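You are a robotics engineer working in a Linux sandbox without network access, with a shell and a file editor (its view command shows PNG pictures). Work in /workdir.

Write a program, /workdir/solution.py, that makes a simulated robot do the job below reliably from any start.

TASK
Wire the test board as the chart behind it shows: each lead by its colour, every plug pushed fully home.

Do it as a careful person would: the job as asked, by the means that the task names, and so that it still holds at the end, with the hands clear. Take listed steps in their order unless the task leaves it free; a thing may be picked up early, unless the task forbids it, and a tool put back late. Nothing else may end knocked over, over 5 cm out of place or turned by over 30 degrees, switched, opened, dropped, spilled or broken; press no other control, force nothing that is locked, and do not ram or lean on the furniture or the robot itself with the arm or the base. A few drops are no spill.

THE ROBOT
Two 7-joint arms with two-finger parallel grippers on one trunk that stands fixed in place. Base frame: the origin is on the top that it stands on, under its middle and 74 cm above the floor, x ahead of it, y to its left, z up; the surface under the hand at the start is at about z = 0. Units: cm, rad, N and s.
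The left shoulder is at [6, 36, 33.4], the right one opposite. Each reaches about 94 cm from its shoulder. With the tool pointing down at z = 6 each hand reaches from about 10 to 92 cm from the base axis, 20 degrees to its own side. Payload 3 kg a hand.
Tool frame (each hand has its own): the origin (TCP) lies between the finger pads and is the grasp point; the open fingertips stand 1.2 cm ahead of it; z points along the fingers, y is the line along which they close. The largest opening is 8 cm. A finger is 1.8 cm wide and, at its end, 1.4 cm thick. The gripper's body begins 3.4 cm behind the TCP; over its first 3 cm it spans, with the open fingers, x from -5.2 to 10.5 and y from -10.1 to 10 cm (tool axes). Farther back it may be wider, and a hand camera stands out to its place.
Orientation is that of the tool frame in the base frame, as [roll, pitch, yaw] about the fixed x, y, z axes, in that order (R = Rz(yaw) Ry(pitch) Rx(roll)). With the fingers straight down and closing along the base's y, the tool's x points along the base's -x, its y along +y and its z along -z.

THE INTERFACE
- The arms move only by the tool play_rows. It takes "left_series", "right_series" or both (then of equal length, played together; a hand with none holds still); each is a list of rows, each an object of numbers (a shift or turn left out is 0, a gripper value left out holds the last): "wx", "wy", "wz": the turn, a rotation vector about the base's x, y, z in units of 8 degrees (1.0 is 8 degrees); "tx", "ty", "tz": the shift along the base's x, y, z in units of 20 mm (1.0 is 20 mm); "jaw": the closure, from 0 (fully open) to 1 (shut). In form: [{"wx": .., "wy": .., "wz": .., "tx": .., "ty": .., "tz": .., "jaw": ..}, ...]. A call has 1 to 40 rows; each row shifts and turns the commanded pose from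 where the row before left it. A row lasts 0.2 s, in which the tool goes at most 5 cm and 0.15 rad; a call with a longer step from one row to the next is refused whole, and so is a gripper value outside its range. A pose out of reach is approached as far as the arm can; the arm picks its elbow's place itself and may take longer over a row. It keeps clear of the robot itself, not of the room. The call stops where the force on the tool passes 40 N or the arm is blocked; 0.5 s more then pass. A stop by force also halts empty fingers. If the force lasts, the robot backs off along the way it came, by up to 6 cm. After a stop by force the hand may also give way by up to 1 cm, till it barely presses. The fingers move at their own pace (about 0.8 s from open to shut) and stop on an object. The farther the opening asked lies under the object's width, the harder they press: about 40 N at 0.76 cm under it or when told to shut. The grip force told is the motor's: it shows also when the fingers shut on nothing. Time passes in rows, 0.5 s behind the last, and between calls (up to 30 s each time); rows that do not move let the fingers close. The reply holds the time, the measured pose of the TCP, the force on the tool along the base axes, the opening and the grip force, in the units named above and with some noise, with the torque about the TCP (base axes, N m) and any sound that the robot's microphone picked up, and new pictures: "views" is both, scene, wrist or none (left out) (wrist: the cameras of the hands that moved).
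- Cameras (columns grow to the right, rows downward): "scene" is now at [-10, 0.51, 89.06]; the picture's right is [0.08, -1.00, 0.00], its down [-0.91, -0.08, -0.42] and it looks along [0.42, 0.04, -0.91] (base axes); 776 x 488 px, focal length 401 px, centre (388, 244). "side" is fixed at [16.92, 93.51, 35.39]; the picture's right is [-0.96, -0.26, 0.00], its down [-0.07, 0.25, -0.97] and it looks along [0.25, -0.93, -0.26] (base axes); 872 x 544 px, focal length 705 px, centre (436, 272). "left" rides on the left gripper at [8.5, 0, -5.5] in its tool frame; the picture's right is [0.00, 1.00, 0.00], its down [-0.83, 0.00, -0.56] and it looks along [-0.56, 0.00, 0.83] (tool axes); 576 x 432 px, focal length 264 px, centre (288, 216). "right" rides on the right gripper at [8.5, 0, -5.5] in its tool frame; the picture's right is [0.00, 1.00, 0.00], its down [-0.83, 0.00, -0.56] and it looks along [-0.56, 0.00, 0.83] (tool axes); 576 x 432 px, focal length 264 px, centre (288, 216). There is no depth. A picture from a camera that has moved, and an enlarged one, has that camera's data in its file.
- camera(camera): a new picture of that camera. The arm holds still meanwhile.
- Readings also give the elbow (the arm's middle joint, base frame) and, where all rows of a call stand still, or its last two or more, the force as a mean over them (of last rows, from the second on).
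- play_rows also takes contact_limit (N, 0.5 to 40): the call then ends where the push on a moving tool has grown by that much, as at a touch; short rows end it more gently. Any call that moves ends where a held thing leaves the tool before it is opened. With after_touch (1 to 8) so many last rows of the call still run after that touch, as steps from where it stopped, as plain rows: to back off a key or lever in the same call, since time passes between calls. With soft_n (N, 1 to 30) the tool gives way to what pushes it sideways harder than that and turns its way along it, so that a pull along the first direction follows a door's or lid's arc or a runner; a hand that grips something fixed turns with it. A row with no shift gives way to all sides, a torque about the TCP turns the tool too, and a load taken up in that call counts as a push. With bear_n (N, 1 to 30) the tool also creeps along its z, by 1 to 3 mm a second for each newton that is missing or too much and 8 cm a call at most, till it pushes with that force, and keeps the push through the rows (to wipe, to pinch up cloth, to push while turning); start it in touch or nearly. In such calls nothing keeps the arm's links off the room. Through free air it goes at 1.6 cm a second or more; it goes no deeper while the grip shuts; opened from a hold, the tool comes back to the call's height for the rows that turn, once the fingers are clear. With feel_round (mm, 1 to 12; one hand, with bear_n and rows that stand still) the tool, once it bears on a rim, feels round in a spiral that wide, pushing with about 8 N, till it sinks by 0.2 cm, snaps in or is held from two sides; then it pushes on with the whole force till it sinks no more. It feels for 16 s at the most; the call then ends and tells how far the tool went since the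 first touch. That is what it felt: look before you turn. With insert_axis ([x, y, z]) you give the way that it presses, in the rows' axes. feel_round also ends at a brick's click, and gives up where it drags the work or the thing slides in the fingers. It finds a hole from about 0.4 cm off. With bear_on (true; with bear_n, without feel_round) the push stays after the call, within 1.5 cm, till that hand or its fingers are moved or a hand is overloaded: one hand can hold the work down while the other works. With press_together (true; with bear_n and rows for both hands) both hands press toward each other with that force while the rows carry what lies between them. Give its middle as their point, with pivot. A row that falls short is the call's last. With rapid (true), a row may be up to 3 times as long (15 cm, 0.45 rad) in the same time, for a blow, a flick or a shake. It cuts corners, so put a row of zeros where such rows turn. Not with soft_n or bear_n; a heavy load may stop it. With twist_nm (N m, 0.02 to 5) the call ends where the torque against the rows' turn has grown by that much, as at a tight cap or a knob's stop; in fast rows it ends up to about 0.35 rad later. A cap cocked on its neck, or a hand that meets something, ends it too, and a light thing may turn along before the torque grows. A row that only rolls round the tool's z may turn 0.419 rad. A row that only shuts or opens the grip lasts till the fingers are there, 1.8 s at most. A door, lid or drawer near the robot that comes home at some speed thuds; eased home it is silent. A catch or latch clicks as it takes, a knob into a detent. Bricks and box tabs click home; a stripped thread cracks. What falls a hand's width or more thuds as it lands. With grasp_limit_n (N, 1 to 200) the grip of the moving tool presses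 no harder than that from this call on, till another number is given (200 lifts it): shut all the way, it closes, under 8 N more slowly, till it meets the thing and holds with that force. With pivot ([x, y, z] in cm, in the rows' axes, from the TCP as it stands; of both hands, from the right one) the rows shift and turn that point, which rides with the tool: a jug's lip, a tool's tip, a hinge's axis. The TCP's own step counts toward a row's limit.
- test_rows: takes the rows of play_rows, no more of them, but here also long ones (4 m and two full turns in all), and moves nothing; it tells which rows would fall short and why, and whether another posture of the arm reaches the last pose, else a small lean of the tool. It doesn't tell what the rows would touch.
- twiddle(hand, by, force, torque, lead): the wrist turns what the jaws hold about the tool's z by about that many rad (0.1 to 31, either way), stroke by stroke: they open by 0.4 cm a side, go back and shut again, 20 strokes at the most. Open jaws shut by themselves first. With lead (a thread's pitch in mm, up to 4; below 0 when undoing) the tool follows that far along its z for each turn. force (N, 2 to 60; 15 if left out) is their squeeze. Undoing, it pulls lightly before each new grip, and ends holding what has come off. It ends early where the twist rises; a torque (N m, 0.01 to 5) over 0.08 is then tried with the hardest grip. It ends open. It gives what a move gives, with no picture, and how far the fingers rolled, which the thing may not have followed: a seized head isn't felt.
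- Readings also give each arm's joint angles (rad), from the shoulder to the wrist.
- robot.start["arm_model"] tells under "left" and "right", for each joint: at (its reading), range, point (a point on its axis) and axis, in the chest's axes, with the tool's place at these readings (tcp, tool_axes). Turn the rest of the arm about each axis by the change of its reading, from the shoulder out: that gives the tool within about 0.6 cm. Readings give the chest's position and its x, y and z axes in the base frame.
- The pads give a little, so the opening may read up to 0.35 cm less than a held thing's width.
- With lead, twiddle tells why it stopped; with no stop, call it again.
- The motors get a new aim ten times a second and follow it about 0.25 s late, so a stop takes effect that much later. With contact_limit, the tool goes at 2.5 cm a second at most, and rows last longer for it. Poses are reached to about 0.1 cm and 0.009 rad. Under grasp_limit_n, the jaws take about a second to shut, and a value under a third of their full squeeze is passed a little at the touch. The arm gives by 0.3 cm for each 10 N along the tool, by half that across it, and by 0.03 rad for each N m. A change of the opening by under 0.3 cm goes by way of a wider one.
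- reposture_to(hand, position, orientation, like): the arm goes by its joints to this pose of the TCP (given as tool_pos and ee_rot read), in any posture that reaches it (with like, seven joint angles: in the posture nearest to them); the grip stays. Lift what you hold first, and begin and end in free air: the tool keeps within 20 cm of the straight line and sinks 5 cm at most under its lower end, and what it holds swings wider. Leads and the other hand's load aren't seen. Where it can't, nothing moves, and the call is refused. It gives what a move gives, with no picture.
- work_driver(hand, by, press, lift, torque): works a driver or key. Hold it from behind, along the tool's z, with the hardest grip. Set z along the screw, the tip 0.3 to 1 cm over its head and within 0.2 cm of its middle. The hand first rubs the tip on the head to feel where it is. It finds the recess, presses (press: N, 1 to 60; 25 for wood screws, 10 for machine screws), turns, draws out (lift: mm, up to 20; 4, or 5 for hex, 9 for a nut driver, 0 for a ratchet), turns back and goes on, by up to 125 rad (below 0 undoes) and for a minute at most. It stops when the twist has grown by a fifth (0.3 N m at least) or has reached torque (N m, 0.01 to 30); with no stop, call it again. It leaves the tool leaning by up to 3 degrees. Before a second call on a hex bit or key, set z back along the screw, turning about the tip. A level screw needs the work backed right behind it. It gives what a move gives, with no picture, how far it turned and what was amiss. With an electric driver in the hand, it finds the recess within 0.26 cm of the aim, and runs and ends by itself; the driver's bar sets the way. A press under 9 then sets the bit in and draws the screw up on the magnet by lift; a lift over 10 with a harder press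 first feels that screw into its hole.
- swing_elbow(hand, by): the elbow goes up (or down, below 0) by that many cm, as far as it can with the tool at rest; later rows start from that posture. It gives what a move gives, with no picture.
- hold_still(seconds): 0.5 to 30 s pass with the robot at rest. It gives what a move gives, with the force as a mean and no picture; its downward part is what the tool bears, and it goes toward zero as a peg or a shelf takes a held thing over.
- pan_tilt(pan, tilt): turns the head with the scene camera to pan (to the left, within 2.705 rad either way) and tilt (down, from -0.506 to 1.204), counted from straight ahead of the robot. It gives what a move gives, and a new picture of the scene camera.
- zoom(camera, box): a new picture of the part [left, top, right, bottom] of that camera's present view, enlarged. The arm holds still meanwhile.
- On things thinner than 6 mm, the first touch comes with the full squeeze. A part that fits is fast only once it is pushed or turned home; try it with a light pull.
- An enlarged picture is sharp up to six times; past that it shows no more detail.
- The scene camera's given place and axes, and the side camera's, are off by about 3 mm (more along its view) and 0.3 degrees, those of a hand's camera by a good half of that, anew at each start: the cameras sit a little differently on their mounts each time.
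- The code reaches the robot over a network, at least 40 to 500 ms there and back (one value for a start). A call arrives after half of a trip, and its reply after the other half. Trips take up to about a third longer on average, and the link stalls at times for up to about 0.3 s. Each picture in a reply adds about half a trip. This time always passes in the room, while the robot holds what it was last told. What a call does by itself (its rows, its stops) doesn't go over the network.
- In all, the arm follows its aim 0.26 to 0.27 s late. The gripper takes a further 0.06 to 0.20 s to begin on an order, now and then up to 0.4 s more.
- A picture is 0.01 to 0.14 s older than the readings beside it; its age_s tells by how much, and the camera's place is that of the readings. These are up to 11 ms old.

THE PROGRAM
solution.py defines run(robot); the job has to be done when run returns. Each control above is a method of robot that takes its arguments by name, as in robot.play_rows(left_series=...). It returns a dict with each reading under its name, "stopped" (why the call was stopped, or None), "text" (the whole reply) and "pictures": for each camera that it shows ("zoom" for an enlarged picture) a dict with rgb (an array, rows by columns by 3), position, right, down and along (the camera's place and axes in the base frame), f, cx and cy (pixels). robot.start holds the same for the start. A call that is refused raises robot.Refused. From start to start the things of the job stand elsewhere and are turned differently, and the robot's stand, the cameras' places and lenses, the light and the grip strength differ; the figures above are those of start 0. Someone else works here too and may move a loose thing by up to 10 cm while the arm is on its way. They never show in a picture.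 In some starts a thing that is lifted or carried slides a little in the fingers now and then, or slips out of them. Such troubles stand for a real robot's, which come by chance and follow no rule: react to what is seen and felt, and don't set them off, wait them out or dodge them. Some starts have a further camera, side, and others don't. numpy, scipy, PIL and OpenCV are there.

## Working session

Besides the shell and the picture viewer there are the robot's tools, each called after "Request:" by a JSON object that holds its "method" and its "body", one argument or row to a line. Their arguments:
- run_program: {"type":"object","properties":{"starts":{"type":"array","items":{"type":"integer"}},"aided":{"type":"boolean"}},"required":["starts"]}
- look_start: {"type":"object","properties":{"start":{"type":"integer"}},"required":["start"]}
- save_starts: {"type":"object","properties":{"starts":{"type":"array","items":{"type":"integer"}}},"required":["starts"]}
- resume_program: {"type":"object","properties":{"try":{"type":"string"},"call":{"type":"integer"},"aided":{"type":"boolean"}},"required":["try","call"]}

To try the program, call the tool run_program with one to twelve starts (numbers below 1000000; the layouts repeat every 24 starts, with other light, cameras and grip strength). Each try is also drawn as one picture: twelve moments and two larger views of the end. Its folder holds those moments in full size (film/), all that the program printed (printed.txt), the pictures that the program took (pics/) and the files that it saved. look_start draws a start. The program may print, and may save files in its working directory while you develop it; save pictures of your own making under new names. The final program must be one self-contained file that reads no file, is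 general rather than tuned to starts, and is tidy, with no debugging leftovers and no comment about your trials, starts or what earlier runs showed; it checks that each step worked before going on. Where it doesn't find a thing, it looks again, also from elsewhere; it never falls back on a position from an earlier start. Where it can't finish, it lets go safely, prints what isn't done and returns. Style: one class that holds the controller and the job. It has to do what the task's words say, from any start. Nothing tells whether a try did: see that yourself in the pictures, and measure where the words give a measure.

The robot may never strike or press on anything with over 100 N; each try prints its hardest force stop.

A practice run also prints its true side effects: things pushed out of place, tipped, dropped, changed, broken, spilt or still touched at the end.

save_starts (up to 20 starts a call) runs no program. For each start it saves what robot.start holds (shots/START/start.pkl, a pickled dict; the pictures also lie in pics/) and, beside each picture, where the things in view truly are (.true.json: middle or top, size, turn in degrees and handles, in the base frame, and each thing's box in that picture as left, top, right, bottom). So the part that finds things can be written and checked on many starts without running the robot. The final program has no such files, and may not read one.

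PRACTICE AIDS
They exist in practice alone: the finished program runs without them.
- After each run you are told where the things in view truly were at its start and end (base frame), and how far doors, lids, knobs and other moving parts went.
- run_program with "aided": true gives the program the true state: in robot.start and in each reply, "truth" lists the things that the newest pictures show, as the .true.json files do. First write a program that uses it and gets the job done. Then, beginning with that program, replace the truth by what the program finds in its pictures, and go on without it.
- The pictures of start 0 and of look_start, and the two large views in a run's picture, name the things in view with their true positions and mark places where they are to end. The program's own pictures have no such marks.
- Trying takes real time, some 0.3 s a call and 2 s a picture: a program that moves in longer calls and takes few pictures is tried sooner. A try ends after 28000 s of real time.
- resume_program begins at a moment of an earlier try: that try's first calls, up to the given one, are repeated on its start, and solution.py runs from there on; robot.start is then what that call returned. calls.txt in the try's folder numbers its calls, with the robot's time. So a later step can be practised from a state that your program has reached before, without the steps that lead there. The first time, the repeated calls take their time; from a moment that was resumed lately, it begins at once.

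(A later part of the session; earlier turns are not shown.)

Request:
{"method": "run_program", "body": {
  "starts": [2,6,9,16,22,18,23,14],
  "aided": true
}}

```text
start 2: the program ran to its end; ended at 862 s after 360 calls; force stops 0; side effects: none; picture: runs/017_start2/film.png
truly, at the start (base frame, cm): green lead middle [20.6, 1.3, 0.3]; green plug middle [27.7, 10.8, 0.8], turned -63.0 degrees; green plug middle [32.5, 1.6, 0.8], turned -63.0 degrees; yellow lead middle [20.8, -13.3, 0.3]; yellow plug middle [31.4, -7.9, 0.8], turned -89.0 degrees; yellow plug middle [31.6, -18.3, 0.8], turned -89.0 degrees; blue lead middle [26.1, 17.1, 0.3]; blue plug middle [34.3, 25.2, 0.8], turned -67.0 degrees; blue plug middle [38.4, 15.6, 0.8], turned -67.0 degrees; white lead middle [30.4, 4.3, 0.4]; white plug middle [40.7, 10.3, 0.8], turned -87.0 degrees; white plug middle [41.2, -0.1, 0.8], turned -87.0 degrees; red lead middle [28.0, -29.1, 0.3]; red plug middle [39.5, -31.2, 0.8], turned -127.0 degrees; red plug middle [33.3, -39.5, 0.8], turned -127.0 degrees; wiring chart middle [63.7, 5.6, 13.3], turned -91.0 degrees
truly, at the end (base frame, cm): green lead middle [33.6, 19.8, 2.2]; green plug middle [43.7, 28.0, 4.0], turned -90.0 degrees; green plug middle [43.7, 11.6, 4.1], turned -90.0 degrees; yellow lead middle [33.7, -0.5, 2.1]; yellow plug middle [43.7, 8.3, 4.0], turned -90.0 degrees; yellow plug middle [43.7, -9.5, 4.0], turned -90.0 degrees; blue lead middle [33.5, 12.9, 1.9]; blue plug middle [43.7, 19.5, 4.0], turned -90.0 degrees; blue plug middle [43.7, 5.0, 4.0], turned -89.0 degrees; white lead middle [34.0, -8.4, 2.0]; white plug middle [43.7, 1.6, 4.0], turned -88.0 degrees; white plug middle [43.7, -18.0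, 4.0], turned -90.0 degrees; red lead middle [35.0, -14.1, 1.9]; red plug middle [43.5, -1.7, 4.0], turned -88.0 degrees; red plug middle [43.6, -26.5, 4.0], turned -90.0 degrees
calls 360 time 862.0 wired 10

start 6: the program ran to its end; ended at 817 s after 347 calls; force stops 0; side effects: none; picture: runs/017_start6/film.png
truly, at the start (base frame, cm): green lead middle [18.8, 12.1, 0.4]; green plug middle [30.2, 11.3, 0.8], turned -120.0 degrees; green plug middle [25.9, 2.3, 0.8], turned -121.0 degrees; yellow lead middle [25.6, 0.5, 0.4]; yellow plug middle [37.4, 0.6, 0.8], turned -112.0 degrees; yellow plug middle [33.0, -8.8, 0.8], turned -115.0 degrees; blue lead middle [29.1, 25.4, 0.3]; blue plug middle [40.3, 29.5, 0.8], turned -96.0 degrees; blue plug middle [39.2, 19.1, 0.8], turned -96.0 degrees; white lead middle [24.5, 2.0, 0.3]; white plug middle [34.5, 9.5, 0.8], turned -78.0 degrees; white plug middle [35.7, -3.4, 0.8], turned -93.0 degrees; red lead middle [29.0, -20.0, 0.3]; red plug middle [40.5, -22.3, 0.8], turned -128.0 degrees; red plug middle [34.1, -30.5, 0.8], turned -128.0 degrees; wiring chart middle [62.2, -2.9, 13.3], turned -93.0 degrees
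truly, at the end (base frame, cm): green lead middle [34.5, 19.5, 1.8]; green plug middle [43.7, 28.0, 4.0], turned -90.0 degrees; green plug middle [43.7, 11.6, 3.9], turned -89.0 degrees; yellow lead middle [34.1, -1.1, 2.1]; yellow plug middle [43.7, 8.3, 4.0], turned -90.0 degrees; yellow plug middle [43.7, -9.5, 4.0], turned -90.0 degrees; blue lead middle [33.5, 12.4, 1.8]; blue plug middle [43.7, 19.5, 4.0], turned -90.0 degrees; blue plug middle [43.7, 5.0, 4.0], turned -90.0 degrees; white lead middle [34.6, -7.4, 2.0]; white plug middle [43.7, 1.7, 4.1], turned -90.0 degrees; white plug middle [43.7, -17.9, 4.0], turned -92.0 degrees; red lead middle [35.0, -14.4, 1.8]; red plug middle [43.5, -1.8, 4.0], turned -85.0 degrees; red plug middle [43.6, -26.5, 4.0], turned -90.0 degrees
Trying again: the white lead was held back on its way.
Trying again: the fingers met something beside the white lead.
calls 347 time 816.8 wired 10

start 9: the program ran to its end; ended at 683 s after 272 calls; force stops 0; side effects: none; picture: runs/017_start9/film.png
truly, at the start (base frame, cm): green lead middle [29.7, 32.1, 0.5]; green plug middle [40.9, 30.3, 0.8], turned -130.0 degrees; green plug middle [35.6, 21.2, 0.8], turned -124.0 degrees; yellow lead middle [16.7, -1.7, 0.3]; yellow plug middle [27.8, 2.7, 0.8], turned -94.0 degrees; yellow plug middle [27.0, -7.6, 0.8], turned -94.0 degrees; blue lead middle [30.6, 37.4, 0.3]; blue plug middle [35.6, 48.2, 0.8], turned -51.0 degrees; blue plug middle [42.1, 40.1, 0.8], turned -51.0 degrees; white lead middle [30.5, 10.5, 0.3]; white plug middle [41.7, 14.6, 0.8], turned -96.0 degrees; white plug middle [40.6, 4.2, 0.8], turned -96.0 degrees; red lead middle [31.1, -26.3, 0.3]; red plug middle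 [38.4, -17.2, 0.8], turned -65.0 degrees; red plug middle [42.8, -26.6, 0.8], turned -65.0 degrees; wiring chart middle [61.9, 8.6, 13.3], turned -89.0 degrees
truly, at the end (base frame, cm): green lead middle [33.6, 29.9, 2.0]; green plug middle [43.7, 38.0, 4.1], turned -90.0 degrees; green plug middle [43.7, 21.6, 4.0], turned -90.0 degrees; yellow lead middle [33.8, 9.3, 1.9]; yellow plug middle [43.7, 18.3, 4.0], turned -90.0 degrees; yellow plug middle [43.7, 0.5, 4.0], turned -90.0 degrees; blue lead middle [34.7, 28.7, 1.4]; blue plug middle [43.7, 29.5, 4.1], turned -90.0 degrees; blue plug middle [40.3, 37.7, 0.8], turned -20.0 degrees; white lead middle [34.1, 2.1, 1.9]; white plug middle [43.7, 11.7, 4.0], turned -90.0 degrees; white plug middle [43.8, -8.0, 4.0], turned -90.0 degrees; red lead middle [35.0, -4.2, 2.0]; red plug middle [43.5, 8.3, 4.0], turned -87.0 degrees; red plug middle [43.6, -16.5, 4.0], turned -90.0 degrees
calls 272 time 675.9 wired 9

start 16: the program ran to its end; ended at 1491 s after 570 calls; force stops 0; side effects: none; picture: runs/017_start16/film.png
truly, at the start (base frame, cm): green lead middle [17.0, 6.8, 0.3]; green plug middle [27.5, 12.3, 0.8], turned -88.0 degrees; green plug middle [27.8, 1.9, 0.8], turned -88.0 degrees; yellow lead middle [18.1, -14.0, 0.4]; yellow plug middle [28.4, -9.0, 0.8], turned -88.0 degrees; yellow plug middle [29.2, -19.3, 0.8], turned -93.0 degrees; blue lead middle [24.9, 32.0, 0.3]; blue plug middle [36.4, 34.9, 0.8], turned -102.0 degrees; blue plug middle [34.3, 24.7, 0.8], turned -102.0 degrees; white lead middle [26.9, -2.2, 0.4]; white plug middle [35.4, 5.3, 0.8], turned -71.0 degrees; white plug middle [38.9, -4.5, 0.8], turned -71.0 degrees; red lead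 middle [19.1, -17.8, 0.3]; red plug middle [30.1, -13.8, 0.8], turned -95.0 degrees; red plug middle [29.0, -24.1, 0.8], turned -97.0 degrees; wiring chart middle [62.1, -1.4, 13.3], turned -89.0 degrees
truly, at the end (base frame, cm): green lead middle [35.5, 15.4, 2.1]; green plug middle [43.7, 27.9, 4.0], turned -88.0 degrees; green plug middle [39.9, 11.5, 1.1], turned 14.0 degrees; yellow lead middle [33.6, -0.7, 2.4]; yellow plug middle [43.7, 8.3, 4.0], turned -89.0 degrees; yellow plug middle [43.7, -9.5, 4.0], turned -90.0 degrees; blue lead middle [33.5, 12.3, 1.6]; blue plug middle [43.7, 19.5, 4.0], turned -89.0 degrees; blue plug middle [43.7, 5.0, 4.0], turned -90.0 degrees; white lead middle [36.3, -3.9, 2.9]; white plug middle [43.7, 1.8, 4.0], turned -93.0 degrees; white plug middle [43.7, -17.9, 4.0], turned -93.0 degrees; red lead middle [35.9, -13.0, 2.2]; red plug middle [43.5, -1.5, 3.9], turned -92.0 degrees; red plug middle [43.5, -26.4, 4.0], turned -93.0 degrees
Trying again: the green lead was held back on its way.
Trying again: the green plug is no longer where it was.
Trying again: the green plug is no longer where it was.
Trying again: the green plug is no longer where it was.
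Trying again: the green plug is no longer where it was.
Trying again: the green plug is no longer where it was.
Trying again: the green plug is no longer where it was.
Trying again: the green lead was held back on its way.
Trying again: the green plug lay on its side.
Trying again: the green lead was held back on its way.
Trying again: the green plug lay on its side.
Trying again: the green plug lay on its side.
Trying again: the green plug lay on its side.
Trying again: the green plug lay on its side.
Trying again: the green plug lay on its side.
Trying again: the green plug lay on its side.
Trying again: the green plug lay on its side.
Trying again: the green plug lay on its side.
Trying again: the green plug lay on its side.
Trying again: the green plug lay on its side.
calls 570 time 1490.4 wired 9

start 22: the program ran to its end; ended at 745 s after 320 calls; force stops 0; side effects: none; picture: runs/017_start22/film.png
truly, at the start (base frame, cm): green lead middle [25.7, 20.6, 0.4]; green plug middle [37.5, 20.4, 0.8], turned -116.0 degrees; green plug middle [32.9, 11.1, 0.8], turned -118.0 degrees; yellow lead middle [25.4, -8.7, 0.3]; yellow plug middle [32.8, 0.7, 0.8], turned -64.0 degrees; yellow plug middle [37.3, -8.7, 0.8], turned -64.0 degrees; blue lead middle [26.2, 25.0, 0.4]; blue plug middle [31.5, 35.1, 0.8], turned -54.0 degrees; blue plug middle [38.4, 27.1, 0.8], turned -59.0 degrees; white lead middle [30.1, 8.3, 0.3]; white plug middle [41.0, 13.0, 0.8], turned -94.0 degrees; white plug middle [40.5, 2.6, 0.8], turned -93.0 degrees; red lead middle [28.5, -21.1, 0.3]; red plug middle [40.2, -21.0, 0.8], turned -116.0 degrees; red plug middle [35.8, -30.3, 0.8], turned -116.0 degrees; wiring chart middle [64.1, -0.9, 13.3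], turned -89.0 degrees
truly, at the end (base frame, cm): green lead middle [33.7, 19.8, 2.0]; green plug middle [43.7, 28.0, 4.0], turned -90.0 degrees; green plug middle [43.7, 11.6, 4.0], turned -90.0 degrees; yellow lead middle [36.4, -1.6, 2.9]; yellow plug middle [43.6, 8.4, 3.9], turned -94.0 degrees; yellow plug middle [43.7, -9.5, 4.0], turned -90.0 degrees; blue lead middle [33.5, 12.3, 2.0]; blue plug middle [43.7, 19.5, 4.0], turned -90.0 degrees; blue plug middle [43.7, 5.0, 4.0], turned -90.0 degrees; white lead middle [34.0, -8.3, 1.9]; white plug middle [43.7, 1.6, 4.0], turned -87.0 degrees; white plug middle [43.7, -18.0, 4.0], turned -90.0 degrees; red lead middle [35.1, -14.2, 1.9]; red plug middle [43.6, -1.6, 4.0], turned -88.0 degrees; red plug middle [43.6, -26.5, 4.0], turned -90.0 degrees
calls 320 time 745.1 wired 10

start 18: the program ran to its end; ended at 1037 s after 415 calls; force stops 0; side effects: none; picture: runs/017_start18/film.png
truly, at the start (base frame, cm): green lead middle [24.3, 18.8, 0.4]; green plug middle [36.1, 20.6, 0.8], turned -108.0 degrees; green plug middle [32.9, 10.5, 0.8], turned -107.0 degrees; yellow lead middle [14.7, -6.7, 0.3]; yellow plug middle [25.5, -1.4, 0.8], turned -82.0 degrees; yellow plug middle [25.0, -9.3, 0.8], turned -75.0 degrees; blue lead middle [24.1, 34.1, 0.3]; blue plug middle [33.5, 41.4, 0.8], turned -78.0 degrees; blue plug middle [35.6, 31.2, 0.8], turned -78.0 degrees; white lead middle [29.6, 7.5, 0.3]; white plug middle [40.6, 12.0, 0.8], turned -95.0 degrees; white plug middle [39.9, 1.6, 0.8], turned -94.0 degrees; red lead middle [17.8, -19.1, 0.3]; red plug middle [29.3, -16.9, 0.8], turned -101.0 degrees; red plug middle [26.6, -26.7, 0.8], turned -105.0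 degrees; wiring chart middle [62.4, -2.6, 13.3], turned -87.0 degrees
truly, at the end (base frame, cm): green lead middle [33.7, 19.8, 1.9]; green plug middle [43.7, 28.0, 4.0], turned -90.0 degrees; green plug middle [43.7, 11.6, 4.0], turned -90.0 degrees; yellow lead middle [36.7, -0.4, 3.0]; yellow plug middle [43.6, 8.4, 3.9], turned -93.0 degrees; yellow plug middle [43.7, -9.5, 4.0], turned -90.0 degrees; blue lead middle [33.5, 12.2, 2.0]; blue plug middle [43.7, 19.5, 4.0], turned -90.0 degrees; blue plug middle [43.7, 5.0, 4.0], turned -90.0 degrees; white lead middle [34.3, -7.9, 1.9]; white plug middle [43.7, 1.7, 4.1], turned -89.0 degrees; white plug middle [43.7, -18.0, 4.0], turned -90.0 degrees; red lead middle [35.0, -14.3, 1.9]; red plug middle [43.5, -1.7, 4.0], turned -86.0 degrees; red plug middle [43.6, -26.5, 4.0], turned -90.0 degrees
Trying again: the white lead was held back on its way.
calls 415 time 1036.8 wired 10

start 23: the program ran to its end; ended at 832 s after 331 calls; force stops 0; side effects: none; picture: runs/017_start23/film.png
truly, at the start (base frame, cm): green lead middle [22.6, 15.0, 0.3]; green plug middle [32.9, 20.9, 0.8], turned -86.0 degrees; green plug middle [33.6, 10.5, 0.8], turned -86.0 degrees; yellow lead middle [19.1, -15.9, 0.3]; yellow plug middle [28.1, -8.0, 0.8], turned -76.0 degrees; yellow plug middle [30.8, -18.1, 0.8], turned -73.0 degrees; blue lead middle [30.7, 35.9, 0.3]; blue plug middle [41.5, 40.8, 0.8], turned -92.0 degrees; blue plug middle [41.3, 30.4, 0.8], turned -92.0 degrees; white lead middle [29.0, -0.9, 0.3]; white plug middle [39.2, 5.1, 0.8], turned -85.0 degrees; white plug middle [40.1, -5.2, 0.8], turned -86.0 degrees; red lead middle [27.7, -21.7, 0.4]; red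 plug middle [37.8, -15.9, 0.8], turned -86.0 degrees; red plug middle [38.5, -26.2, 0.8], turned -87.0 degrees; wiring chart middle [62.5, 6.1, 13.3], turned -91.0 degrees
truly, at the end (base frame, cm): green lead middle [33.6, 20.0, 1.9]; green plug middle [43.7, 28.0, 4.0], turned -89.0 degrees; green plug middle [43.7, 11.7, 4.0], turned -93.0 degrees; yellow lead middle [33.8, -0.6, 2.1]; yellow plug middle [43.7, 8.3, 4.0], turned -90.0 degrees; yellow plug middle [43.7, -9.5, 4.0], turned -90.0 degrees; blue lead middle [33.5, 11.8, 2.0]; blue plug middle [43.7, 19.5, 4.0], turned -90.0 degrees; blue plug middle [43.7, 4.9, 4.0], turned -87.0 degrees; white lead middle [34.1, -8.1, 1.9]; white plug middle [43.7, 1.8, 4.0], turned -91.0 degrees; white plug middle [43.7, -18.0, 4.0], turned -90.0 degrees; red lead middle [34.9, -14.0, 2.5]; red plug middle [43.6, -1.6, 4.0], turned -89.0 degrees; red plug middle [43.6, -26.5, 4.0], turned -90.0 degrees
calls 331 time 832.0 wired 10

start 14: the program ran to its end; ended at 843 s after 351 calls; force stops 0; side effects: none; picture: runs/017_start14/film.png
truly, at the start (base frame, cm): green lead middle [23.2, 24.3, 0.4]; green plug middle [35.0, 23.1, 0.8], turned -121.0 degrees; green plug middle [29.7, 14.5, 0.8], turned -121.0 degrees; yellow lead middle [17.2, -13.7, 0.4]; yellow plug middle [28.0, -8.8, 0.8], turned -91.0 degrees; yellow plug middle [27.8, -19.2, 0.8], turned -92.0 degrees; blue lead middle [25.3, 35.2, 0.4]; blue plug middle [36.2, 40.1, 0.8], turned -92.0 degrees; blue plug middle [35.8, 29.7, 0.8], turned -94.0 degrees; white lead middle [22.4, -0.2, 0.3]; white plug middle [30.4, 8.5, 0.8], turned -69.0 degrees; white plug middle [34.2, -1.2, 0.8], turned -69.0 degrees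; red lead middle [21.1, -17.9, 0.3]; red plug middle [32.3, -14.6, 0.8], turned -99.0 degrees; red plug middle [30.7, -24.8, 0.8], turned -99.0 degrees; wiring chart middle [62.1, 10.5, 13.3], turned -88.0 degrees
truly, at the end (base frame, cm): green lead middle [36.7, 16.2, 2.5]; green plug middle [43.7, 27.9, 4.0], turned -88.0 degrees; green plug middle [43.7, 11.7, 4.0], turned -92.0 degrees; yellow lead middle [33.8, -0.6, 1.9]; yellow plug middle [43.7, 8.3, 4.0], turned -90.0 degrees; yellow plug middle [43.7, -9.5, 4.0], turned -90.0 degrees; blue lead middle [35.5, 14.7, 3.2]; blue plug middle [43.7, 19.5, 4.0], turned -90.0 degrees; blue plug middle [43.7, 5.0, 4.0], turned -90.0 degrees; white lead middle [34.0, -8.2, 2.1]; white plug middle [43.7, 1.7, 4.0], turned -89.0 degrees; white plug middle [43.7, -18.0, 4.1], turned -90.0 degrees; red lead middle [35.0, -14.0, 2.3]; red plug middle [43.6, -1.6, 4.0], turned -90.0 degrees; red plug middle [43.6, -26.5, 4.0], turned -90.0 degrees
calls 351 time 843.4 wired 10
```

```bash
cd /workdir; ls; wc -l src/*.py; cat build.sh act.sh lg.sh; ls runs | tail -30
```

```text
act.sh
base.py
build.sh
drag.py
exp1.py
exp2.py
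exp_base.py
ids.py
kin.py
lay24.py
lg.sh
lib.py
mont.py
off.py
p1.txt
p2.txt
pics
plan_sim.py
refit.py
runs
shots
showfit.py
showmaps.py
solution.py
src
src_v1
src_v2
start0
t1.py
t2.py
t3.py
t4.py
v
   63 src/10_head.py
  448 src/20_vision.py
  717 src/30_job.py
  108 src/90_dev.py
 1336 total
#!/bin/sh
cd /workdir
if [ "$1" = final ]; then cat src/10_head.py src/20_vision.py src/30_job.py > solution.py
else cat src/10_head.py src/20_vision.py src/30_job.py src/90_dev.py $1 > solution.py; fi
python -c "import ast;ast.parse(open('solution.py').read());exec(open('src/10_head.py').read()+open('src/20_vision.py').read()+open('src/30_job.py').read())"
#!/bin/sh
# actions and setbacks of a run
grep -e "\] >" -e "\] !" -e "play_rows.*\(pop\|thud\|force\|left the\)" -e "gap_at" $1/log.txt | grep -v -e "gap_at -0" -e "gap_at 0.0" -e "no room" -e "changed by as much" | sed -e 's/ sk[-0-9.]*//; s/ ln[-0-9.]*//; s/ bk0[.0-9]*//; s/ sl[0-9.]*//; s/ cl[0-9.]*//; s/ g0.[0-9]//; s/  */ /g; s/] > /]/; s/shift //; s/wire /W/; s/draw_aside /~/; s/ ->/>/; s/! the /!/' | cut -c1-${2:-60} | tr '\n' ' '; echo
#!/bin/sh
grep -v -e "] measure" -e "reposture" -e "set_opening 2.0" -e "set_opening 1.9" -e "set_opening 1.6" -e "sank and bears.*snap" $1/log.txt | sed -e 's/colour=//g; s/centre=//g; s/ *opening=[0-9.]*//; s/  */ /g' | cut -c1-${2:-170}
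013_start2
013_start22
013_start3
013_start4
013_start5
014_start0
015_start0
015_start1
015_start16
015_start2
015_start22
015_start4
015_start7
015_start9
016_start1
016_start13
016_start16
016_start2
016_start20
016_start22
016_start6
016_start9
017_start14
017_start16
017_start18
017_start2
017_start22
017_start23
017_start6
017_start9
```

```bash
cd /workdir; cat src/10_head.py src/20_vision.py
```

```text
"""Wires the test board as the chart behind it shows.

The head camera reads the chart and the sockets' labels and maps the leads on the table.
The hand cameras measure the sockets and each plug, on the table and in the fingers.
Lengths are in cm, angles in rad, forces in N.
"""
from itertools import permutations, product
from types import SimpleNamespace

import cv2
import numpy as np
from scipy.ndimage import distance_transform_edt, median_filter
from scipy.optimize import linear_sum_assignment
from scipy.spatial.transform import Rotation

HANDS = ("left", "right")
OTHER = {"left": "right", "right": "left"}
UP = np.array([0.0, 0.0, 1.0])
TOOL_DOWN = np.diag([-1.0, 1.0, -1.0])

# Colours as (log R/G, log B/G), counted from the table's own, which cancels a camera's cast.
TINTS = {"red": (1.05, 0.04), "yellow": (0.28, -1.35), "green": (-0.77, -0.31),
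         "blue": (-0.41, 0.74), "white": (0.11, 0.09)}
COLOURS = list(TINTS)

# A plug's own axes: x toward its tip, z up; the origin is the middle of its body.
BODY = np.array([1.4, 0.85, 0.75])      # half sizes
BEVEL = 0.16
BOOT_END = 2.4                          # behind the origin
TIP_LENGTH = {"square": 1.28, "round": 1.0}
CABLE = 34.6                            # from boot to boot

# The board's own axes: depth into its front, across to the left, up.
SOCKET_Z, DEVICE_TOP, KNOB_TOP, PLANK_TOP = 4.0, 7.0, 8.4, 1.0
LABEL_DEPTH, PLANK_LIP = 1.0, 0.5
OUTLINE = {"square": (1.34, 0.95), "round": (0.72, 0.72)}

# The map of the table: a view from straight above.
MAP_X, MAP_Y, MAP_SCALE = (4.0, 58.0), (-60.0, 60.0), 10

# The hand.
ROW_KEYS = ("tx", "ty", "tz", "wx", "wy", "wz")
LEAN = 0.21                             # of the fingers toward the board, so that the hand clears it
FINGER_END, FINGER_HALF, FINGER_THICK = 1.25, 0.9, 1.42
HELD_WIDTH, ON_SIDE = (1.52, 1.72), (1.35, 1.52)
SHOULDER = {"left": (6.0, 36.0, 33.4), "right": (6.0, -36.0, 33.4)}
WRIST_BACK, WRIST_ASIDE = 20.7, 8.8     # from the TCP to the wrist's centre
PARK = {"left": (40.0, 62.0, 42.0), "right": (40.0, -62.0, 42.0)}
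FLIGHT_Z, CARRY_Z = 12.0, 6.8
GENTLE = 3.5                            # a pull that leaves a plug in its socket

# Ways to take a plug, the plainest first: cost, skew of the hand against the plug, its lean,
# how far behind the plug's middle it grips, and how much wider than the plug it opens.
BODY_GRIPS = sorted(
    (4 * skew ** 2 + abs(skew) + lean_cost + back_cost + slack_cost, skew, lean, back, slack)
    for skew in np.linspace(-0.6, 0.6, 9)
    for lean, lean_cost in ((LEAN, 0.0), (0.12, 0.3), (0.31, 0.2), (0.42, 0.5), (0.0, 0.1), (-0.25, 0.3))
    for back, back_cost in ((0.35, 0.0), (0.85, 0.4))
    for slack, slack_cost in ((1.5, 0.0), (0.8, 0.3)))
WIRING_GRIPS = [grip for grip in BODY_GRIPS if grip[2] > 0.1]
CABLE_GRIPS = sorted(
    (2.5 + 2 * skew ** 2 + abs(lean) + 0.25 * back, skew, lean, back, 1.4)
    for skew in np.linspace(-0.8, 0.8, 5) for lean in (0.0, LEAN, 0.4) for back in np.arange(3.0, 12.0))

# ---------------------------------------------------------------- geometry

def wrap(angle):
    return (angle + np.pi) % (2 * np.pi) - np.pi


def heading(yaw):
    return np.stack([np.cos(yaw), np.sin(yaw), np.zeros_like(yaw)], -1)


def turned(yaw, rise=0.0, roll=0.0):
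    """Axes whose x points along yaw and is raised by rise."""
    angles = np.stack(np.broadcast_arrays(roll, -np.asarray(rise), yaw), -1)
    return Rotation.from_euler("xyz", angles).as_matrix()


def tool_axes(yaw, lean=0.0):
    """Fingers down, their tips leaning along yaw, the camera trailing."""
    return turned(yaw, lean) @ TOOL_DOWN


def at_height(points, z):
    return points * (1 - UP) + z * UP


def cube(half):
    """Six points round the origin that span a ball of this radius."""
    return half * np.vstack([np.eye(3), -np.eye(3)])


def project(pic, points):
    rel = np.asarray(points, float) - pic["position"]
    depth = np.maximum(rel @ pic["along"], 1e-3)
    return np.stack([pic["cx"] + pic["f"] * (rel @ pic["right"]) / depth,
                     pic["cy"] + pic["f"] * (rel @ pic["down"]) / depth], -1)


def triangulate(pics, pixels):
    """The point nearest to the rays of these pixels, and by how much it misses them."""
    rays = np.array([pic["along"] + ((u - pic["cx"]) * pic["right"] + (v - pic["cy"]) * pic["down"]) / pic["f"]
                     for pic, (u, v) in zip(pics, pixels)])
    across = np.array([np.eye(3) - np.outer(ray, ray) / (ray @ ray) for ray in rays])
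    eyes = np.array([pic["position"] for pic in pics])
    point = np.linalg.solve(across.sum(0), np.einsum("nij,nj->i", across, eyes))
    return point, np.linalg.norm(np.einsum("nij,nj->ni", across, point - eyes), axis=1).max()


def sample(image, pixels, outside=0.0):
    """The image's values at pixel positions given as an array of rows by columns by 2."""
    pixels = (np.clip(pixels, -1e4, 1e4) - 0.5).astype(np.float32)
    return cv2.remap(image, pixels[..., 0], pixels[..., 1], cv2.INTER_LINEAR,
                     borderMode=cv2.BORDER_CONSTANT, borderValue=(outside,) * 4)


def map_pixels(points):
    points = np.asarray(points, float)
    return np.stack([MAP_Y[1] - points[..., 1], MAP_X[1] - points[..., 0]], -1) * MAP_SCALE


def map_points(z):
    xs = MAP_X[1] - (np.arange((MAP_X[1] - MAP_X[0]) * MAP_SCALE) + 0.5) / MAP_SCALE
    ys = MAP_Y[1] - (np.arange((MAP_Y[1] - MAP_Y[0]) * MAP_SCALE) + 0.5) / MAP_SCALE
    x, y = np.meshgrid(xs, ys, indexing="ij")
    return np.stack([x, y, np.full_like(x, z)], -1)


def lattice(xs, ys, z=0.0):
    """The points of a level grid, as a list."""
    return np.array([(x, y, z) for x in xs for y in ys], float)


# ---------------------------------------------------------------- colours

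def ramp(value, low, high):
    return np.clip((value - low) / (high - low), 0, 1)


def table_shade(pic):
    """The log colour of the table in front of the board."""
    spots = lattice(np.arange(20, 42, 0.7), np.arange(-34, 34, 0.7))
    colours = sample(pic["rgb"].astype(np.float32), project(pic, spots)[None], np.nan)[0]
    return np.nanmedian(np.log(colours + 4), 0)


def tints(rgb, shade):
    """Per pixel: log R/G, log B/G and log brightness, each less the table's."""
    log = np.log(np.asarray(rgb, np.float32) + 4) - shade.astype(np.float32)
    return np.stack([log[..., 0] - log[..., 1], log[..., 2] - log[..., 1], log.mean(-1)], -1)


def likeness(tint, target):
    """From 0 to 1: how well each pixel matches a colour, in any light."""
    size = np.hypot(*target)
    along = (tint[..., 0] * target[0] + tint[..., 1] * target[1]) / size
    aside = np.abs(tint[..., 0] * target[1] - tint[..., 1] * target[0]) / size
    if size < 0.2:
        match = ramp(along, 0.03, 0.09) * ramp(along, 0.34, 0.24) * ramp(aside, 0.17, 0.1)
    else:
        match = ramp(along, 0.2 * size, 0.6 * size) * ramp(aside - 0.25 * along, 0.18, 0.08)
    return match.astype(np.float32)


def plug_view(pic, shade, colour, centre):
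    """Four values a pixel: how well it may show the plug near centre, and its log colour."""
    rgb = cv2.GaussianBlur(pic["rgb"].astype(np.float32), (0, 0), 1.0)
    tint = tints(rgb, shade)
    core = sample(tint, project(pic, centre + 0.5 * (np.indices((3, 3, 3)).reshape(3, -1).T - 1))[None])[0]
    brightness = tint[..., 2] - np.percentile(core[:, 2], 70)
    if colour == "white":
        match = ramp(np.linalg.norm(tint[..., :2] - TINTS[colour], axis=-1), 0.2, 0.07) * ramp(brightness, -0.65, -0.3)
    else:
        match = likeness(tint, np.multiply(TINTS[colour], 0.7)) * ramp(brightness, -1.2, -0.7)
    return np.dstack([match, np.log(rgb + 8)]).astype(np.float32)


# ---------------------------------------------------------------- chart and labels

def lettering(rgb, corners):
    """The word inside a light quadrilateral, scaled to a standard size, and its shape."""
    corners = np.float32(corners)
    width = np.linalg.norm(corners[1] - corners[0]) / np.linalg.norm(corners[3] - corners[0])
    size = (int(60 * width), 60)
    frame = np.float32([(0, 0), (size[0], 0), size, (0, size[1])])
    grey = cv2.warpPerspective(cv2.cvtColor(rgb, cv2.COLOR_RGB2GRAY),
                               cv2.getPerspectiveTransform(corners, frame), size)[5:-5, 4:-4]
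    paper, dark = np.percentile(grey, 80), np.percentile(grey, 2)
    if paper - dark < 20:
        return None
    ink = ramp(grey.astype(np.float32), paper, dark).astype(np.float32)
    moments = cv2.moments(ramp(ink, 0.35, 0.7))
    middle = np.array([moments["m10"], moments["m01"]]) / moments["m00"] + 0.5
    spread = np.sqrt(np.array([moments["mu20"], moments["mu02"]]) / moments["m00"]) + 1e-3
    steps = np.stack(np.meshgrid(np.linspace(-2.1, 2.1, 90), np.linspace(-1.8, 1.8, 24)), -1)
    word = cv2.GaussianBlur(sample(cv2.blur(ink, (2, 2)), middle + steps * spread), (0, 0), 1.3)
    word = (word - word.mean()).ravel()
    return SimpleNamespace(ink=word / np.linalg.norm(word), shape=np.log(spread[0] / spread[1]))


def same_word(one, other):
    return float(one.ink @ other.ink) - 0.3 * max(0.0, abs(one.shape - other.shape) - 0.2)


def quadrilaterals(mask, least_area, most_area):
    """Corners, clockwise from the top left, of the four-sided patches of a mask."""
    count, parts, stats, _ = cv2.connectedComponentsWithStats(mask.astype(np.uint8), connectivity=4)
    found = []
    for index in range(1, count):
        left, top, width, height, area = stats[index]
        inside = 0 < left < mask.shape[1] - width and 0 < top < mask.shape[0] - height
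        if not inside or not 0.4 * least_area < area < most_area or width > 8 * height:
            continue
        rows, columns = np.nonzero(parts[top:top + height, left:left + width] == index)
        hull = cv2.convexHull(np.stack([columns + left, rows + top], 1).astype(np.float32))[:, 0]
        corners = hull[np.argmax(hull @ np.array([(-1, 1, 1, -1), (-1, -1, 1, 1)]), 0)]
        hull_area = cv2.contourArea(hull)
        shortest = np.linalg.norm(corners - np.roll(corners, 1, 0), axis=1).min()
        if shortest > 10 and least_area < hull_area < min(most_area, 1.15 * cv2.contourArea(corners)):
            found.append(corners)
    return found


def read_chart(pic):
    """The chart's rows, each a colour with the two words that it joins."""
    rgb = pic["rgb"]
    grey = cv2.GaussianBlur(cv2.cvtColor(rgb, cv2.COLOR_RGB2GRAY), (0, 0), 0.6).astype(np.float32)
    paper = cv2.morphologyEx(grey, cv2.MORPH_CLOSE, np.ones((15, 15), np.uint8))
    light = (grey > 0.86 * paper) & (grey > 0.75 * np.median(grey))
    boxes = [(box, lettering(rgb, box)) for box in quadrilaterals(light, 1100, 9000)]
    boxes = [(box, word) for box, word in boxes if word and np.ptp(box[:, 1]) > 20]
    rows = []
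    for box, word in boxes:
        start, height = box[1:3].mean(0), np.ptp(box[:, 1])
        for other, other_word in boxes:
            span = other[[0, 3]].mean(0) - start
            if span[0] < 3 * height or abs(span[1]) > 0.5 * height:
                continue
            band = start + np.linspace(0.15, 0.85, 15)[None, :, None] * span + 0.5
            beside = band + (0, 0.38 * height)
            colour, blank = (np.median(np.log(sample(rgb, line)[0] + 4.0), 0) for line in (band, beside))
            tint = tints(np.exp(colour) - 4, blank)[:2] + TINTS["white"]
            name = min(TINTS, key=lambda name: np.linalg.norm(tint - TINTS[name]))
            rows.append(SimpleNamespace(colour=name, words=(word, other_word)))
    return rows


def read_labels(pic, middle):
    """The labels on the devices' tops about this point: their places and words."""
    scale = 25
    ahead, across = np.meshgrid(-np.arange(-9, 9, 1 / scale), -np.arange(-19, 19, 1 / scale), indexing="ij")
    points = np.stack([middle[0] + ahead, middle[1] + across, np.full_like(ahead, DEVICE_TOP)], -1)
    pixels = project(pic, points)
    rgb = sample(pic["rgb"], pixels)
    white = rgb.min(2).astype(np.float32)
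    light = white > 0.62 * cv2.dilate(cv2.blur(white, (5, 5)), np.ones((scale, scale), np.uint8))
    light &= white > 0.55 * np.percentile(white, 97)
    labels = []
    for box in quadrilaterals(light, 2.2 * scale ** 2, 7.5 * scale ** 2):
        column, row = np.round(box.mean(0)).astype(int)
        width, height = (np.linalg.norm(box[k] - box[0]) / scale for k in (1, 3))
        whole = 12 < pixels[row, [int(box[0, 0]), int(box[1, 0])], 0].min() and \
            pixels[row, int(box[1, 0]), 0] < pic["rgb"].shape[1] - 12
        word = lettering(rgb, box)
        if whole and word and 1.0 < height < 1.5 and 2.3 < width < 5.4:
            labels.append(SimpleNamespace(place=points[row, column], word=word))
    return labels


def find_outline(pic, centre, yaw, shape, window):
    """The pixel at the middle of a socket's bright outline near centre, and its contrast."""
    scale, half = 40, 1.0
    steps = np.arange(-round((window + half) * scale), round((window + half) * scale) + 1) / scale
    across = turned(yaw)[:, 1]
    points = centre + steps[None, :, None] * across + steps[:, None, None] * UP
    grey = sample(np.log(pic["rgb"].mean(2, dtype=np.float32) + 10), project(pic, points), 4.0)
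    offsets = np.abs(np.arange(-half * scale, half * scale + 1) / scale)
    z, y = np.meshgrid(offsets, offsets, indexing="ij")
    width, height = OUTLINE[shape]
    off_line = np.hypot(y, z) - width / 2 if shape == "round" else np.maximum(y - width / 2, z - height / 2)
    line, margin = np.exp(-(off_line / 0.06) ** 2), np.exp(-(off_line / 0.16) ** 2)
    kernel = (line / line.sum() - margin / margin.sum()).astype(np.float32)
    ridge = np.minimum(cv2.morphologyEx(grey, cv2.MORPH_TOPHAT, np.ones((11, 11), np.uint8)), 0.45)
    response = cv2.matchTemplate(ridge, kernel, cv2.TM_CCORR)
    peak = np.unravel_index(np.argmax(response), response.shape)
    near = np.maximum(response - 0.75 * response[peak], 0)
    rows, columns = np.indices(response.shape)
    near *= np.hypot(rows - peak[0], columns - peak[1]) < 6
    if near.sum() <= 0:
        return project(pic, centre), 0.0
    shift = [(near * index).sum() / near.sum() / scale - window for index in (rows, columns)]
    return project(pic, centre + shift[0] * UP + shift[1] * across), float(response[peak])


# ---------------------------------------------------------------- plugs and cables

def colour_maps(views, shade, covered):
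    """For each colour, where on the table's map it shows. A view is a picture and its rows in use."""
    points = map_points(0.7)
    tint = np.zeros(points.shape, np.float32)
    seen = np.zeros(points.shape[:2], np.float32)
    for pic, rows in views:
        pixels = project(pic, points)
        margin = np.minimum(pixels, (pic["rgb"].shape[1], rows) - pixels).min(-1)
        better = (margin > np.maximum(seen, 1.5)) & ~covered
        rgb = cv2.GaussianBlur(pic["rgb"].astype(np.float32), (0, 0), 0.6)
        tint[better], seen[better] = tints(sample(rgb, pixels), shade)[better], margin[better]
    nearest_seen = distance_transform_edt(seen[2::5, 2::5] == 0, return_distances=False, return_indices=True)
    ground = median_filter(tint[2::5, 2::5][tuple(nearest_seen)], (15, 17, 1))
    tint -= cv2.resize(ground, seen.shape[::-1])
    maps = {name: likeness(tint, target) * (seen > 0) for name, target in TINTS.items()}
    maps["white"] *= ramp(tint[..., 2], 0.05, 0.2)
    return maps


def plug_pattern():
    """Spots round a plug seen from above, weighted by whether its colour belongs there."""
    groups = [(lattice(np.linspace(-1.15, 1.15, 6), np.linspace(-0.6, 0.6, 4)), 1.0),
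              (lattice(np.linspace(-3.2, -1.7, 5), [0.0]), 0.35),
              (lattice(np.linspace(-1.2, 1.2, 5), [-1.35, 1.35]), -0.5),
              (lattice([-2.2, -2.6], [-0.8, 0.8]), -0.25),
              (lattice([2.1], [-0.8, 0.0, 0.8]), -0.1),
              (lattice([3.3, 3.8], [-0.2, 0.0, 0.2]), -0.2)]
    return (np.concatenate([spots for spots, _ in groups]),
            np.concatenate([np.full(len(spots), weight / len(spots)) for spots, weight in groups]))


def find_plugs(mask, colour):
    """The plugs in one colour's map, the clearest first."""
    thickness = cv2.distanceTransform((mask > 0.4).astype(np.uint8), cv2.DIST_L2, 5) / MAP_SCALE
    ridge = (thickness > 0.45) & (thickness > cv2.dilate(thickness, np.ones((5, 5), np.uint8)) - 0.12)
    centres = map_points(BODY[2])[ridge & (thickness < 2.0)]
    centres = centres[::1 + len(centres) // 1500]
    if not len(centres):
        return []
    spots, weights = plug_pattern()
    yaws = np.radians(np.arange(-180, 180, 4))
    scores = np.stack([sample(mask, map_pixels(centres[:, None] + spots @ turned(yaw).T)) @ weights
                       for yaw in yaws], 1)
    plugs = []
    while scores.max() > 0.62:
        best, turn = np.unravel_index(np.argmax(scores), scores.shape)
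        near = np.linalg.norm(centres - centres[best], axis=1) < 1.5
        share = np.maximum(scores - scores[best, turn] + 0.04, 0) * near[:, None]
        share *= np.abs(wrap(yaws - yaws[turn])) < 0.5
        plugs.append(SimpleNamespace(
            colour=colour, score=float(scores[best, turn]), centre=share.sum(1) @ centres / share.sum(),
            yaw=float(np.angle(share.sum(0) @ np.exp(1j * yaws)))))
        offsets = np.abs((centres - plugs[-1].centre) @ turned(plugs[-1].yaw))
        scores[near | ((offsets[:, 0] < 3.6) & (offsets[:, 1] < 1.3))] = 0
    return plugs


def trace_cable(maps, plug, length):
    """Points every half cm along a plug's cable, also under other leads, and the yaw toward the plug."""
    support = cv2.GaussianBlur(np.maximum(maps[plug.colour], 0.5 * np.max(list(maps.values()), 0)), (0, 0), 1.2)
    points, yaws = (plug.centre - 1.5 * heading(plug.yaw))[None, None], np.array([[plug.yaw]])
    scores, bends = np.zeros(1), np.linspace(-0.32, 0.32, 9)
    for _ in range(int(2 * length)):
        turns = yaws[:, -1:] + bends
        ahead = points[:, -1:] - 0.5 * heading(turns)
        totals = (scores[:, None] + sample(support, map_pixels(ahead)) - 3 * bends ** 2).ravel()
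        ranked = np.argsort(-totals)
        states = np.round(np.dstack([ahead[..., :2], turns]).reshape(-1, 3)[ranked] / 0.1)
        best = ranked[np.sort(np.unique(states, axis=0, return_index=True)[1])[:200]]
        points = np.concatenate([points[best // len(bends)], ahead.reshape(-1, 1, 3)[best]], 1)
        yaws, scores = np.c_[yaws[best // len(bends)], turns.ravel()[best]], totals[best]
    count = 2 + np.argmax(np.cumsum(sample(maps[plug.colour], map_pixels(points[:1, 1:]))[0] - 0.15))
    return points[0, :count], yaws[0, :count]


def lies_on(maps, upper, lower):
    """Whether one plug's cable crosses over another's: its colour is the one that shows there."""
    fine = [np.linspace(plug.line[:-1], plug.line[1:], 5, endpoint=False, axis=1).reshape(-1, 3) for plug in (upper, lower)]
    shown = [sample(maps[plug.colour], map_pixels(points)[None])[0] for plug, points in zip((upper, lower), fine)]
    close = np.linalg.norm(fine[0][:, None] - fine[1], axis=-1) < 0.15
    count, crossings = cv2.connectedComponents(close.astype(np.uint8))
    for index in range(1, count):
        over, under = (values[where].min() / (np.median(values) + 0.1)
                       for values, where in zip(shown, np.nonzero(crossings == index)))
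        if over > under:
            return True
    return False


def cable_shapes(centres, yaw, other, side):
    """How a springy cable lies from a plug at each of these centres to its other end.

    side is 1 if that plug is the lead's left one, else -1.
    """
    share = (np.arange(34) + 0.5) / 34
    bows = np.stack([np.sin(np.pi * share), np.sin(2 * np.pi * share)])
    starts, end = centres - BOOT_END * heading(yaw), other.centre - BOOT_END * heading(other.yaw)
    plain = yaw + np.pi + (wrap(other.yaw - yaw) + side * np.pi) * share
    amounts = np.zeros((len(centres), 2))
    for _ in range(12):
        steps = CABLE / len(share) * heading(plain + amounts @ bows)
        slopes = (bows @ np.cross(UP, steps))[..., :2]
        miss = (end - starts - steps.sum(1))[:, :2, None]
        change = np.linalg.solve(slopes @ slopes.transpose(0, 2, 1) + 5 * np.eye(2), slopes @ miss)[..., 0]
        amounts += np.clip(change, -0.4, 0.4)
    return starts[:, None] + np.cumsum(steps, 1) - steps / 2


def distance_map(points, filled=False):
    """For each place on the map, how far it is from this line; below zero inside a filled one."""
    drawn = np.zeros(map_points(0.0).shape[:2], np.uint8)
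    line = [np.round(map_pixels(points)).astype(np.int32)]
    cv2.fillPoly(drawn, line, 1) if filled else cv2.polylines(drawn, line, False, 1)
    return (cv2.distanceTransform(1 - drawn, cv2.DIST_L2, 5) - cv2.distanceTransform(drawn, cv2.DIST_L2, 5)) / MAP_SCALE


def nearest(distances, lines):
    """The least value of a distance map along each of these lines."""
    return sample(distances, map_pixels(lines), 50.0).min(1)


def box_edges():
    """Spots on the edges of a plug's body, short of its bevel, and each edge's direction."""
    spots, ways = [], []
    for axis, way in enumerate(np.eye(3)):
        for corner in ((0, -1, -1), (0, -1, 1), (0, 1, -1), (0, 1, 1)):
            for step in np.linspace(-1, 1, 8):
                spots.append((np.roll(corner, axis) + step * way) * (BODY - BEVEL))
                ways.append(way)
    return np.array(spots), np.array(ways)


def outline_match(pic, view, centres, axes, margin):
    """For each pose of a plug's body: how well its outline parts the plug from the rest."""
    spots, ways = box_edges()
    eye = np.einsum("nji,nj->ni", axes, pic["position"] - centres)
    normals = np.cross(ways, eye[:, None] - spots)
    normals /= np.linalg.norm(normals, axis=-1, keepdims=True)
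    outward = np.sign(spots) * (1 - ways)
    normals *= np.sign((normals * outward).sum(-1, keepdims=True))
    on_rim = ramp((normals * outward + ways).min(-1), -0.06, 0.0)
    inside, outside = (
        sample(view, project(pic, centres[:, None] + (spots + reach * normals) @ axes.transpose(0, 2, 1)))
        for reach in (BEVEL - margin, BEVEL + margin))
    step = np.tanh(np.linalg.norm((inside - outside)[..., 1:], axis=-1) / 0.5)
    parting = inside[..., 0] - outside[..., 0] + step * ramp(inside[..., 0], -0.2, 0.5)
    return 0.5 * (parting * on_rim).sum(1) / np.maximum(on_rim.sum(1), 1)


def fit_plug(pic, shade, colour, poses, spread):
    """The pose of a plug's body that best fits the picture, with its score from 0 to 1.

    poses turns rows of parameters into centres and axes; zero is the pose that is expected,
    and spread tells how far from it each parameter is likely to be.
    """
    random = np.random.default_rng(0)
    mean, scatter = np.zeros(len(spread)), np.eye(len(spread))
    expected = poses(mean[None])[0][0]
    view = plug_view(pic, shade, colour, expected)
    scale = pic["f"] / np.linalg.norm(expected - pic["position"])
    for margin in (0.3, 0.22, 0.16, 0.12, 0.09, 0.07, 0.05, 0.05, 0.05):
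        trials = random.multivariate_normal(mean, scatter, 600)
        blurred = cv2.GaussianBlur(view, (0, 0), 0.5 * margin * scale)
        scores = outline_match(pic, blurred, *poses(trials * spread), margin)
        best = trials[np.argsort(scores - 0.015 * np.log1p(trials ** 2).sum(1))[-45:]]
        mean, scatter = best.mean(0), 1.6 * np.cov(best.T) + 1e-5 * np.eye(len(spread))
    centres, axes = poses(mean[None] * spread)
    score = outline_match(pic, view, centres, axes, 0.08)[0]
    return SimpleNamespace(centre=centres[0], axes=axes[0], values=mean * spread, score=float(score))


# ---------------------------------------------------------------- the hand

def hand_points(opening):
    """Points on the underside of the gripper and its camera, in the tool's frame."""
    fingers = opening / 2 + np.array([0.0, 0.7, FINGER_THICK])
    return np.concatenate([
        lattice((-FINGER_HALF, 0.0, FINGER_HALF), np.r_[fingers, -fingers], FINGER_END),
        lattice((-1.1, 0.0, 1.1), np.linspace(-1, 1, 11) * (opening / 2 + 2.4), -2.2),
        lattice((-1.8, 0.0, 1.8), np.linspace(-10.1, 10.1, 21), -3.4),
        lattice((-2.6, 2.6), np.linspace(-10.1, 10.1, 21), -6.5),
        lattice((-5.3, -3.8, -2.3), (-1.7, 0.0, 1.7), -4.3),
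        lattice((6.0, 8.0, 9.6), (-2.2, 0.0, 2.2), -5.0),
        lattice((10.9,), (-2.2, 0.0, 2.2), -6.9)])


def strain(hand, position, axes):
    """How far a pose takes an arm beyond its easy range: folded up, stretched out or at the other arm."""
    wrist = position - WRIST_BACK * axes[:, 2]
    own, other = (wrist - SHOULDER[side] for side in (hand, OTHER[hand]))
    reach = np.hypot(np.linalg.norm(own[..., :2], axis=-1) - WRIST_ASIDE, own[..., 2])
    return (1.2 * ramp(reach, 30.0, 22.0) + 8 * ramp(reach, 23.0, 19.0) + 1.2 * ramp(reach, 66.0, 71.0)
            + 8 * ramp(reach, 71.0, 75.0) + 8 * ramp(np.linalg.norm(other[..., :2], axis=-1), 20.0, 16.0))


def finger_prints(opening):
    """The ground that the fingers stand on and sweep as they close, x along their lean."""
    across = np.arange(0.8, opening / 2 + FINGER_THICK + 0.3, 0.2)
    return lattice(np.linspace(-1.0, 1.4, 11), np.r_[across, -across])


def grip_pose(plug, grip):
    """Completes a grip with the tool's pose and opening for a plug that lies there."""
    if grip.back < BODY[0]:
        grip.yaw, half = plug.yaw + grip.skew, BODY[1]
        point = plug.centre - grip.back * heading(grip.yaw)
    else:
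        index = min(int(2 * grip.back) - 3, len(plug.cable) - 1)
        point, grip.yaw, half = plug.cable[index], plug.yaws[index] + grip.skew, 0.3
    grip.axes = tool_axes(grip.yaw, grip.lean)
    grip.position = at_height(point, grip.clear + FINGER_END * np.cos(grip.lean) + FINGER_HALF * abs(np.sin(grip.lean)))
    grip.opening = 2 * (half + FINGER_HALF * abs(np.sin(grip.skew))) / np.cos(grip.skew) + grip.slack
    return grip
```

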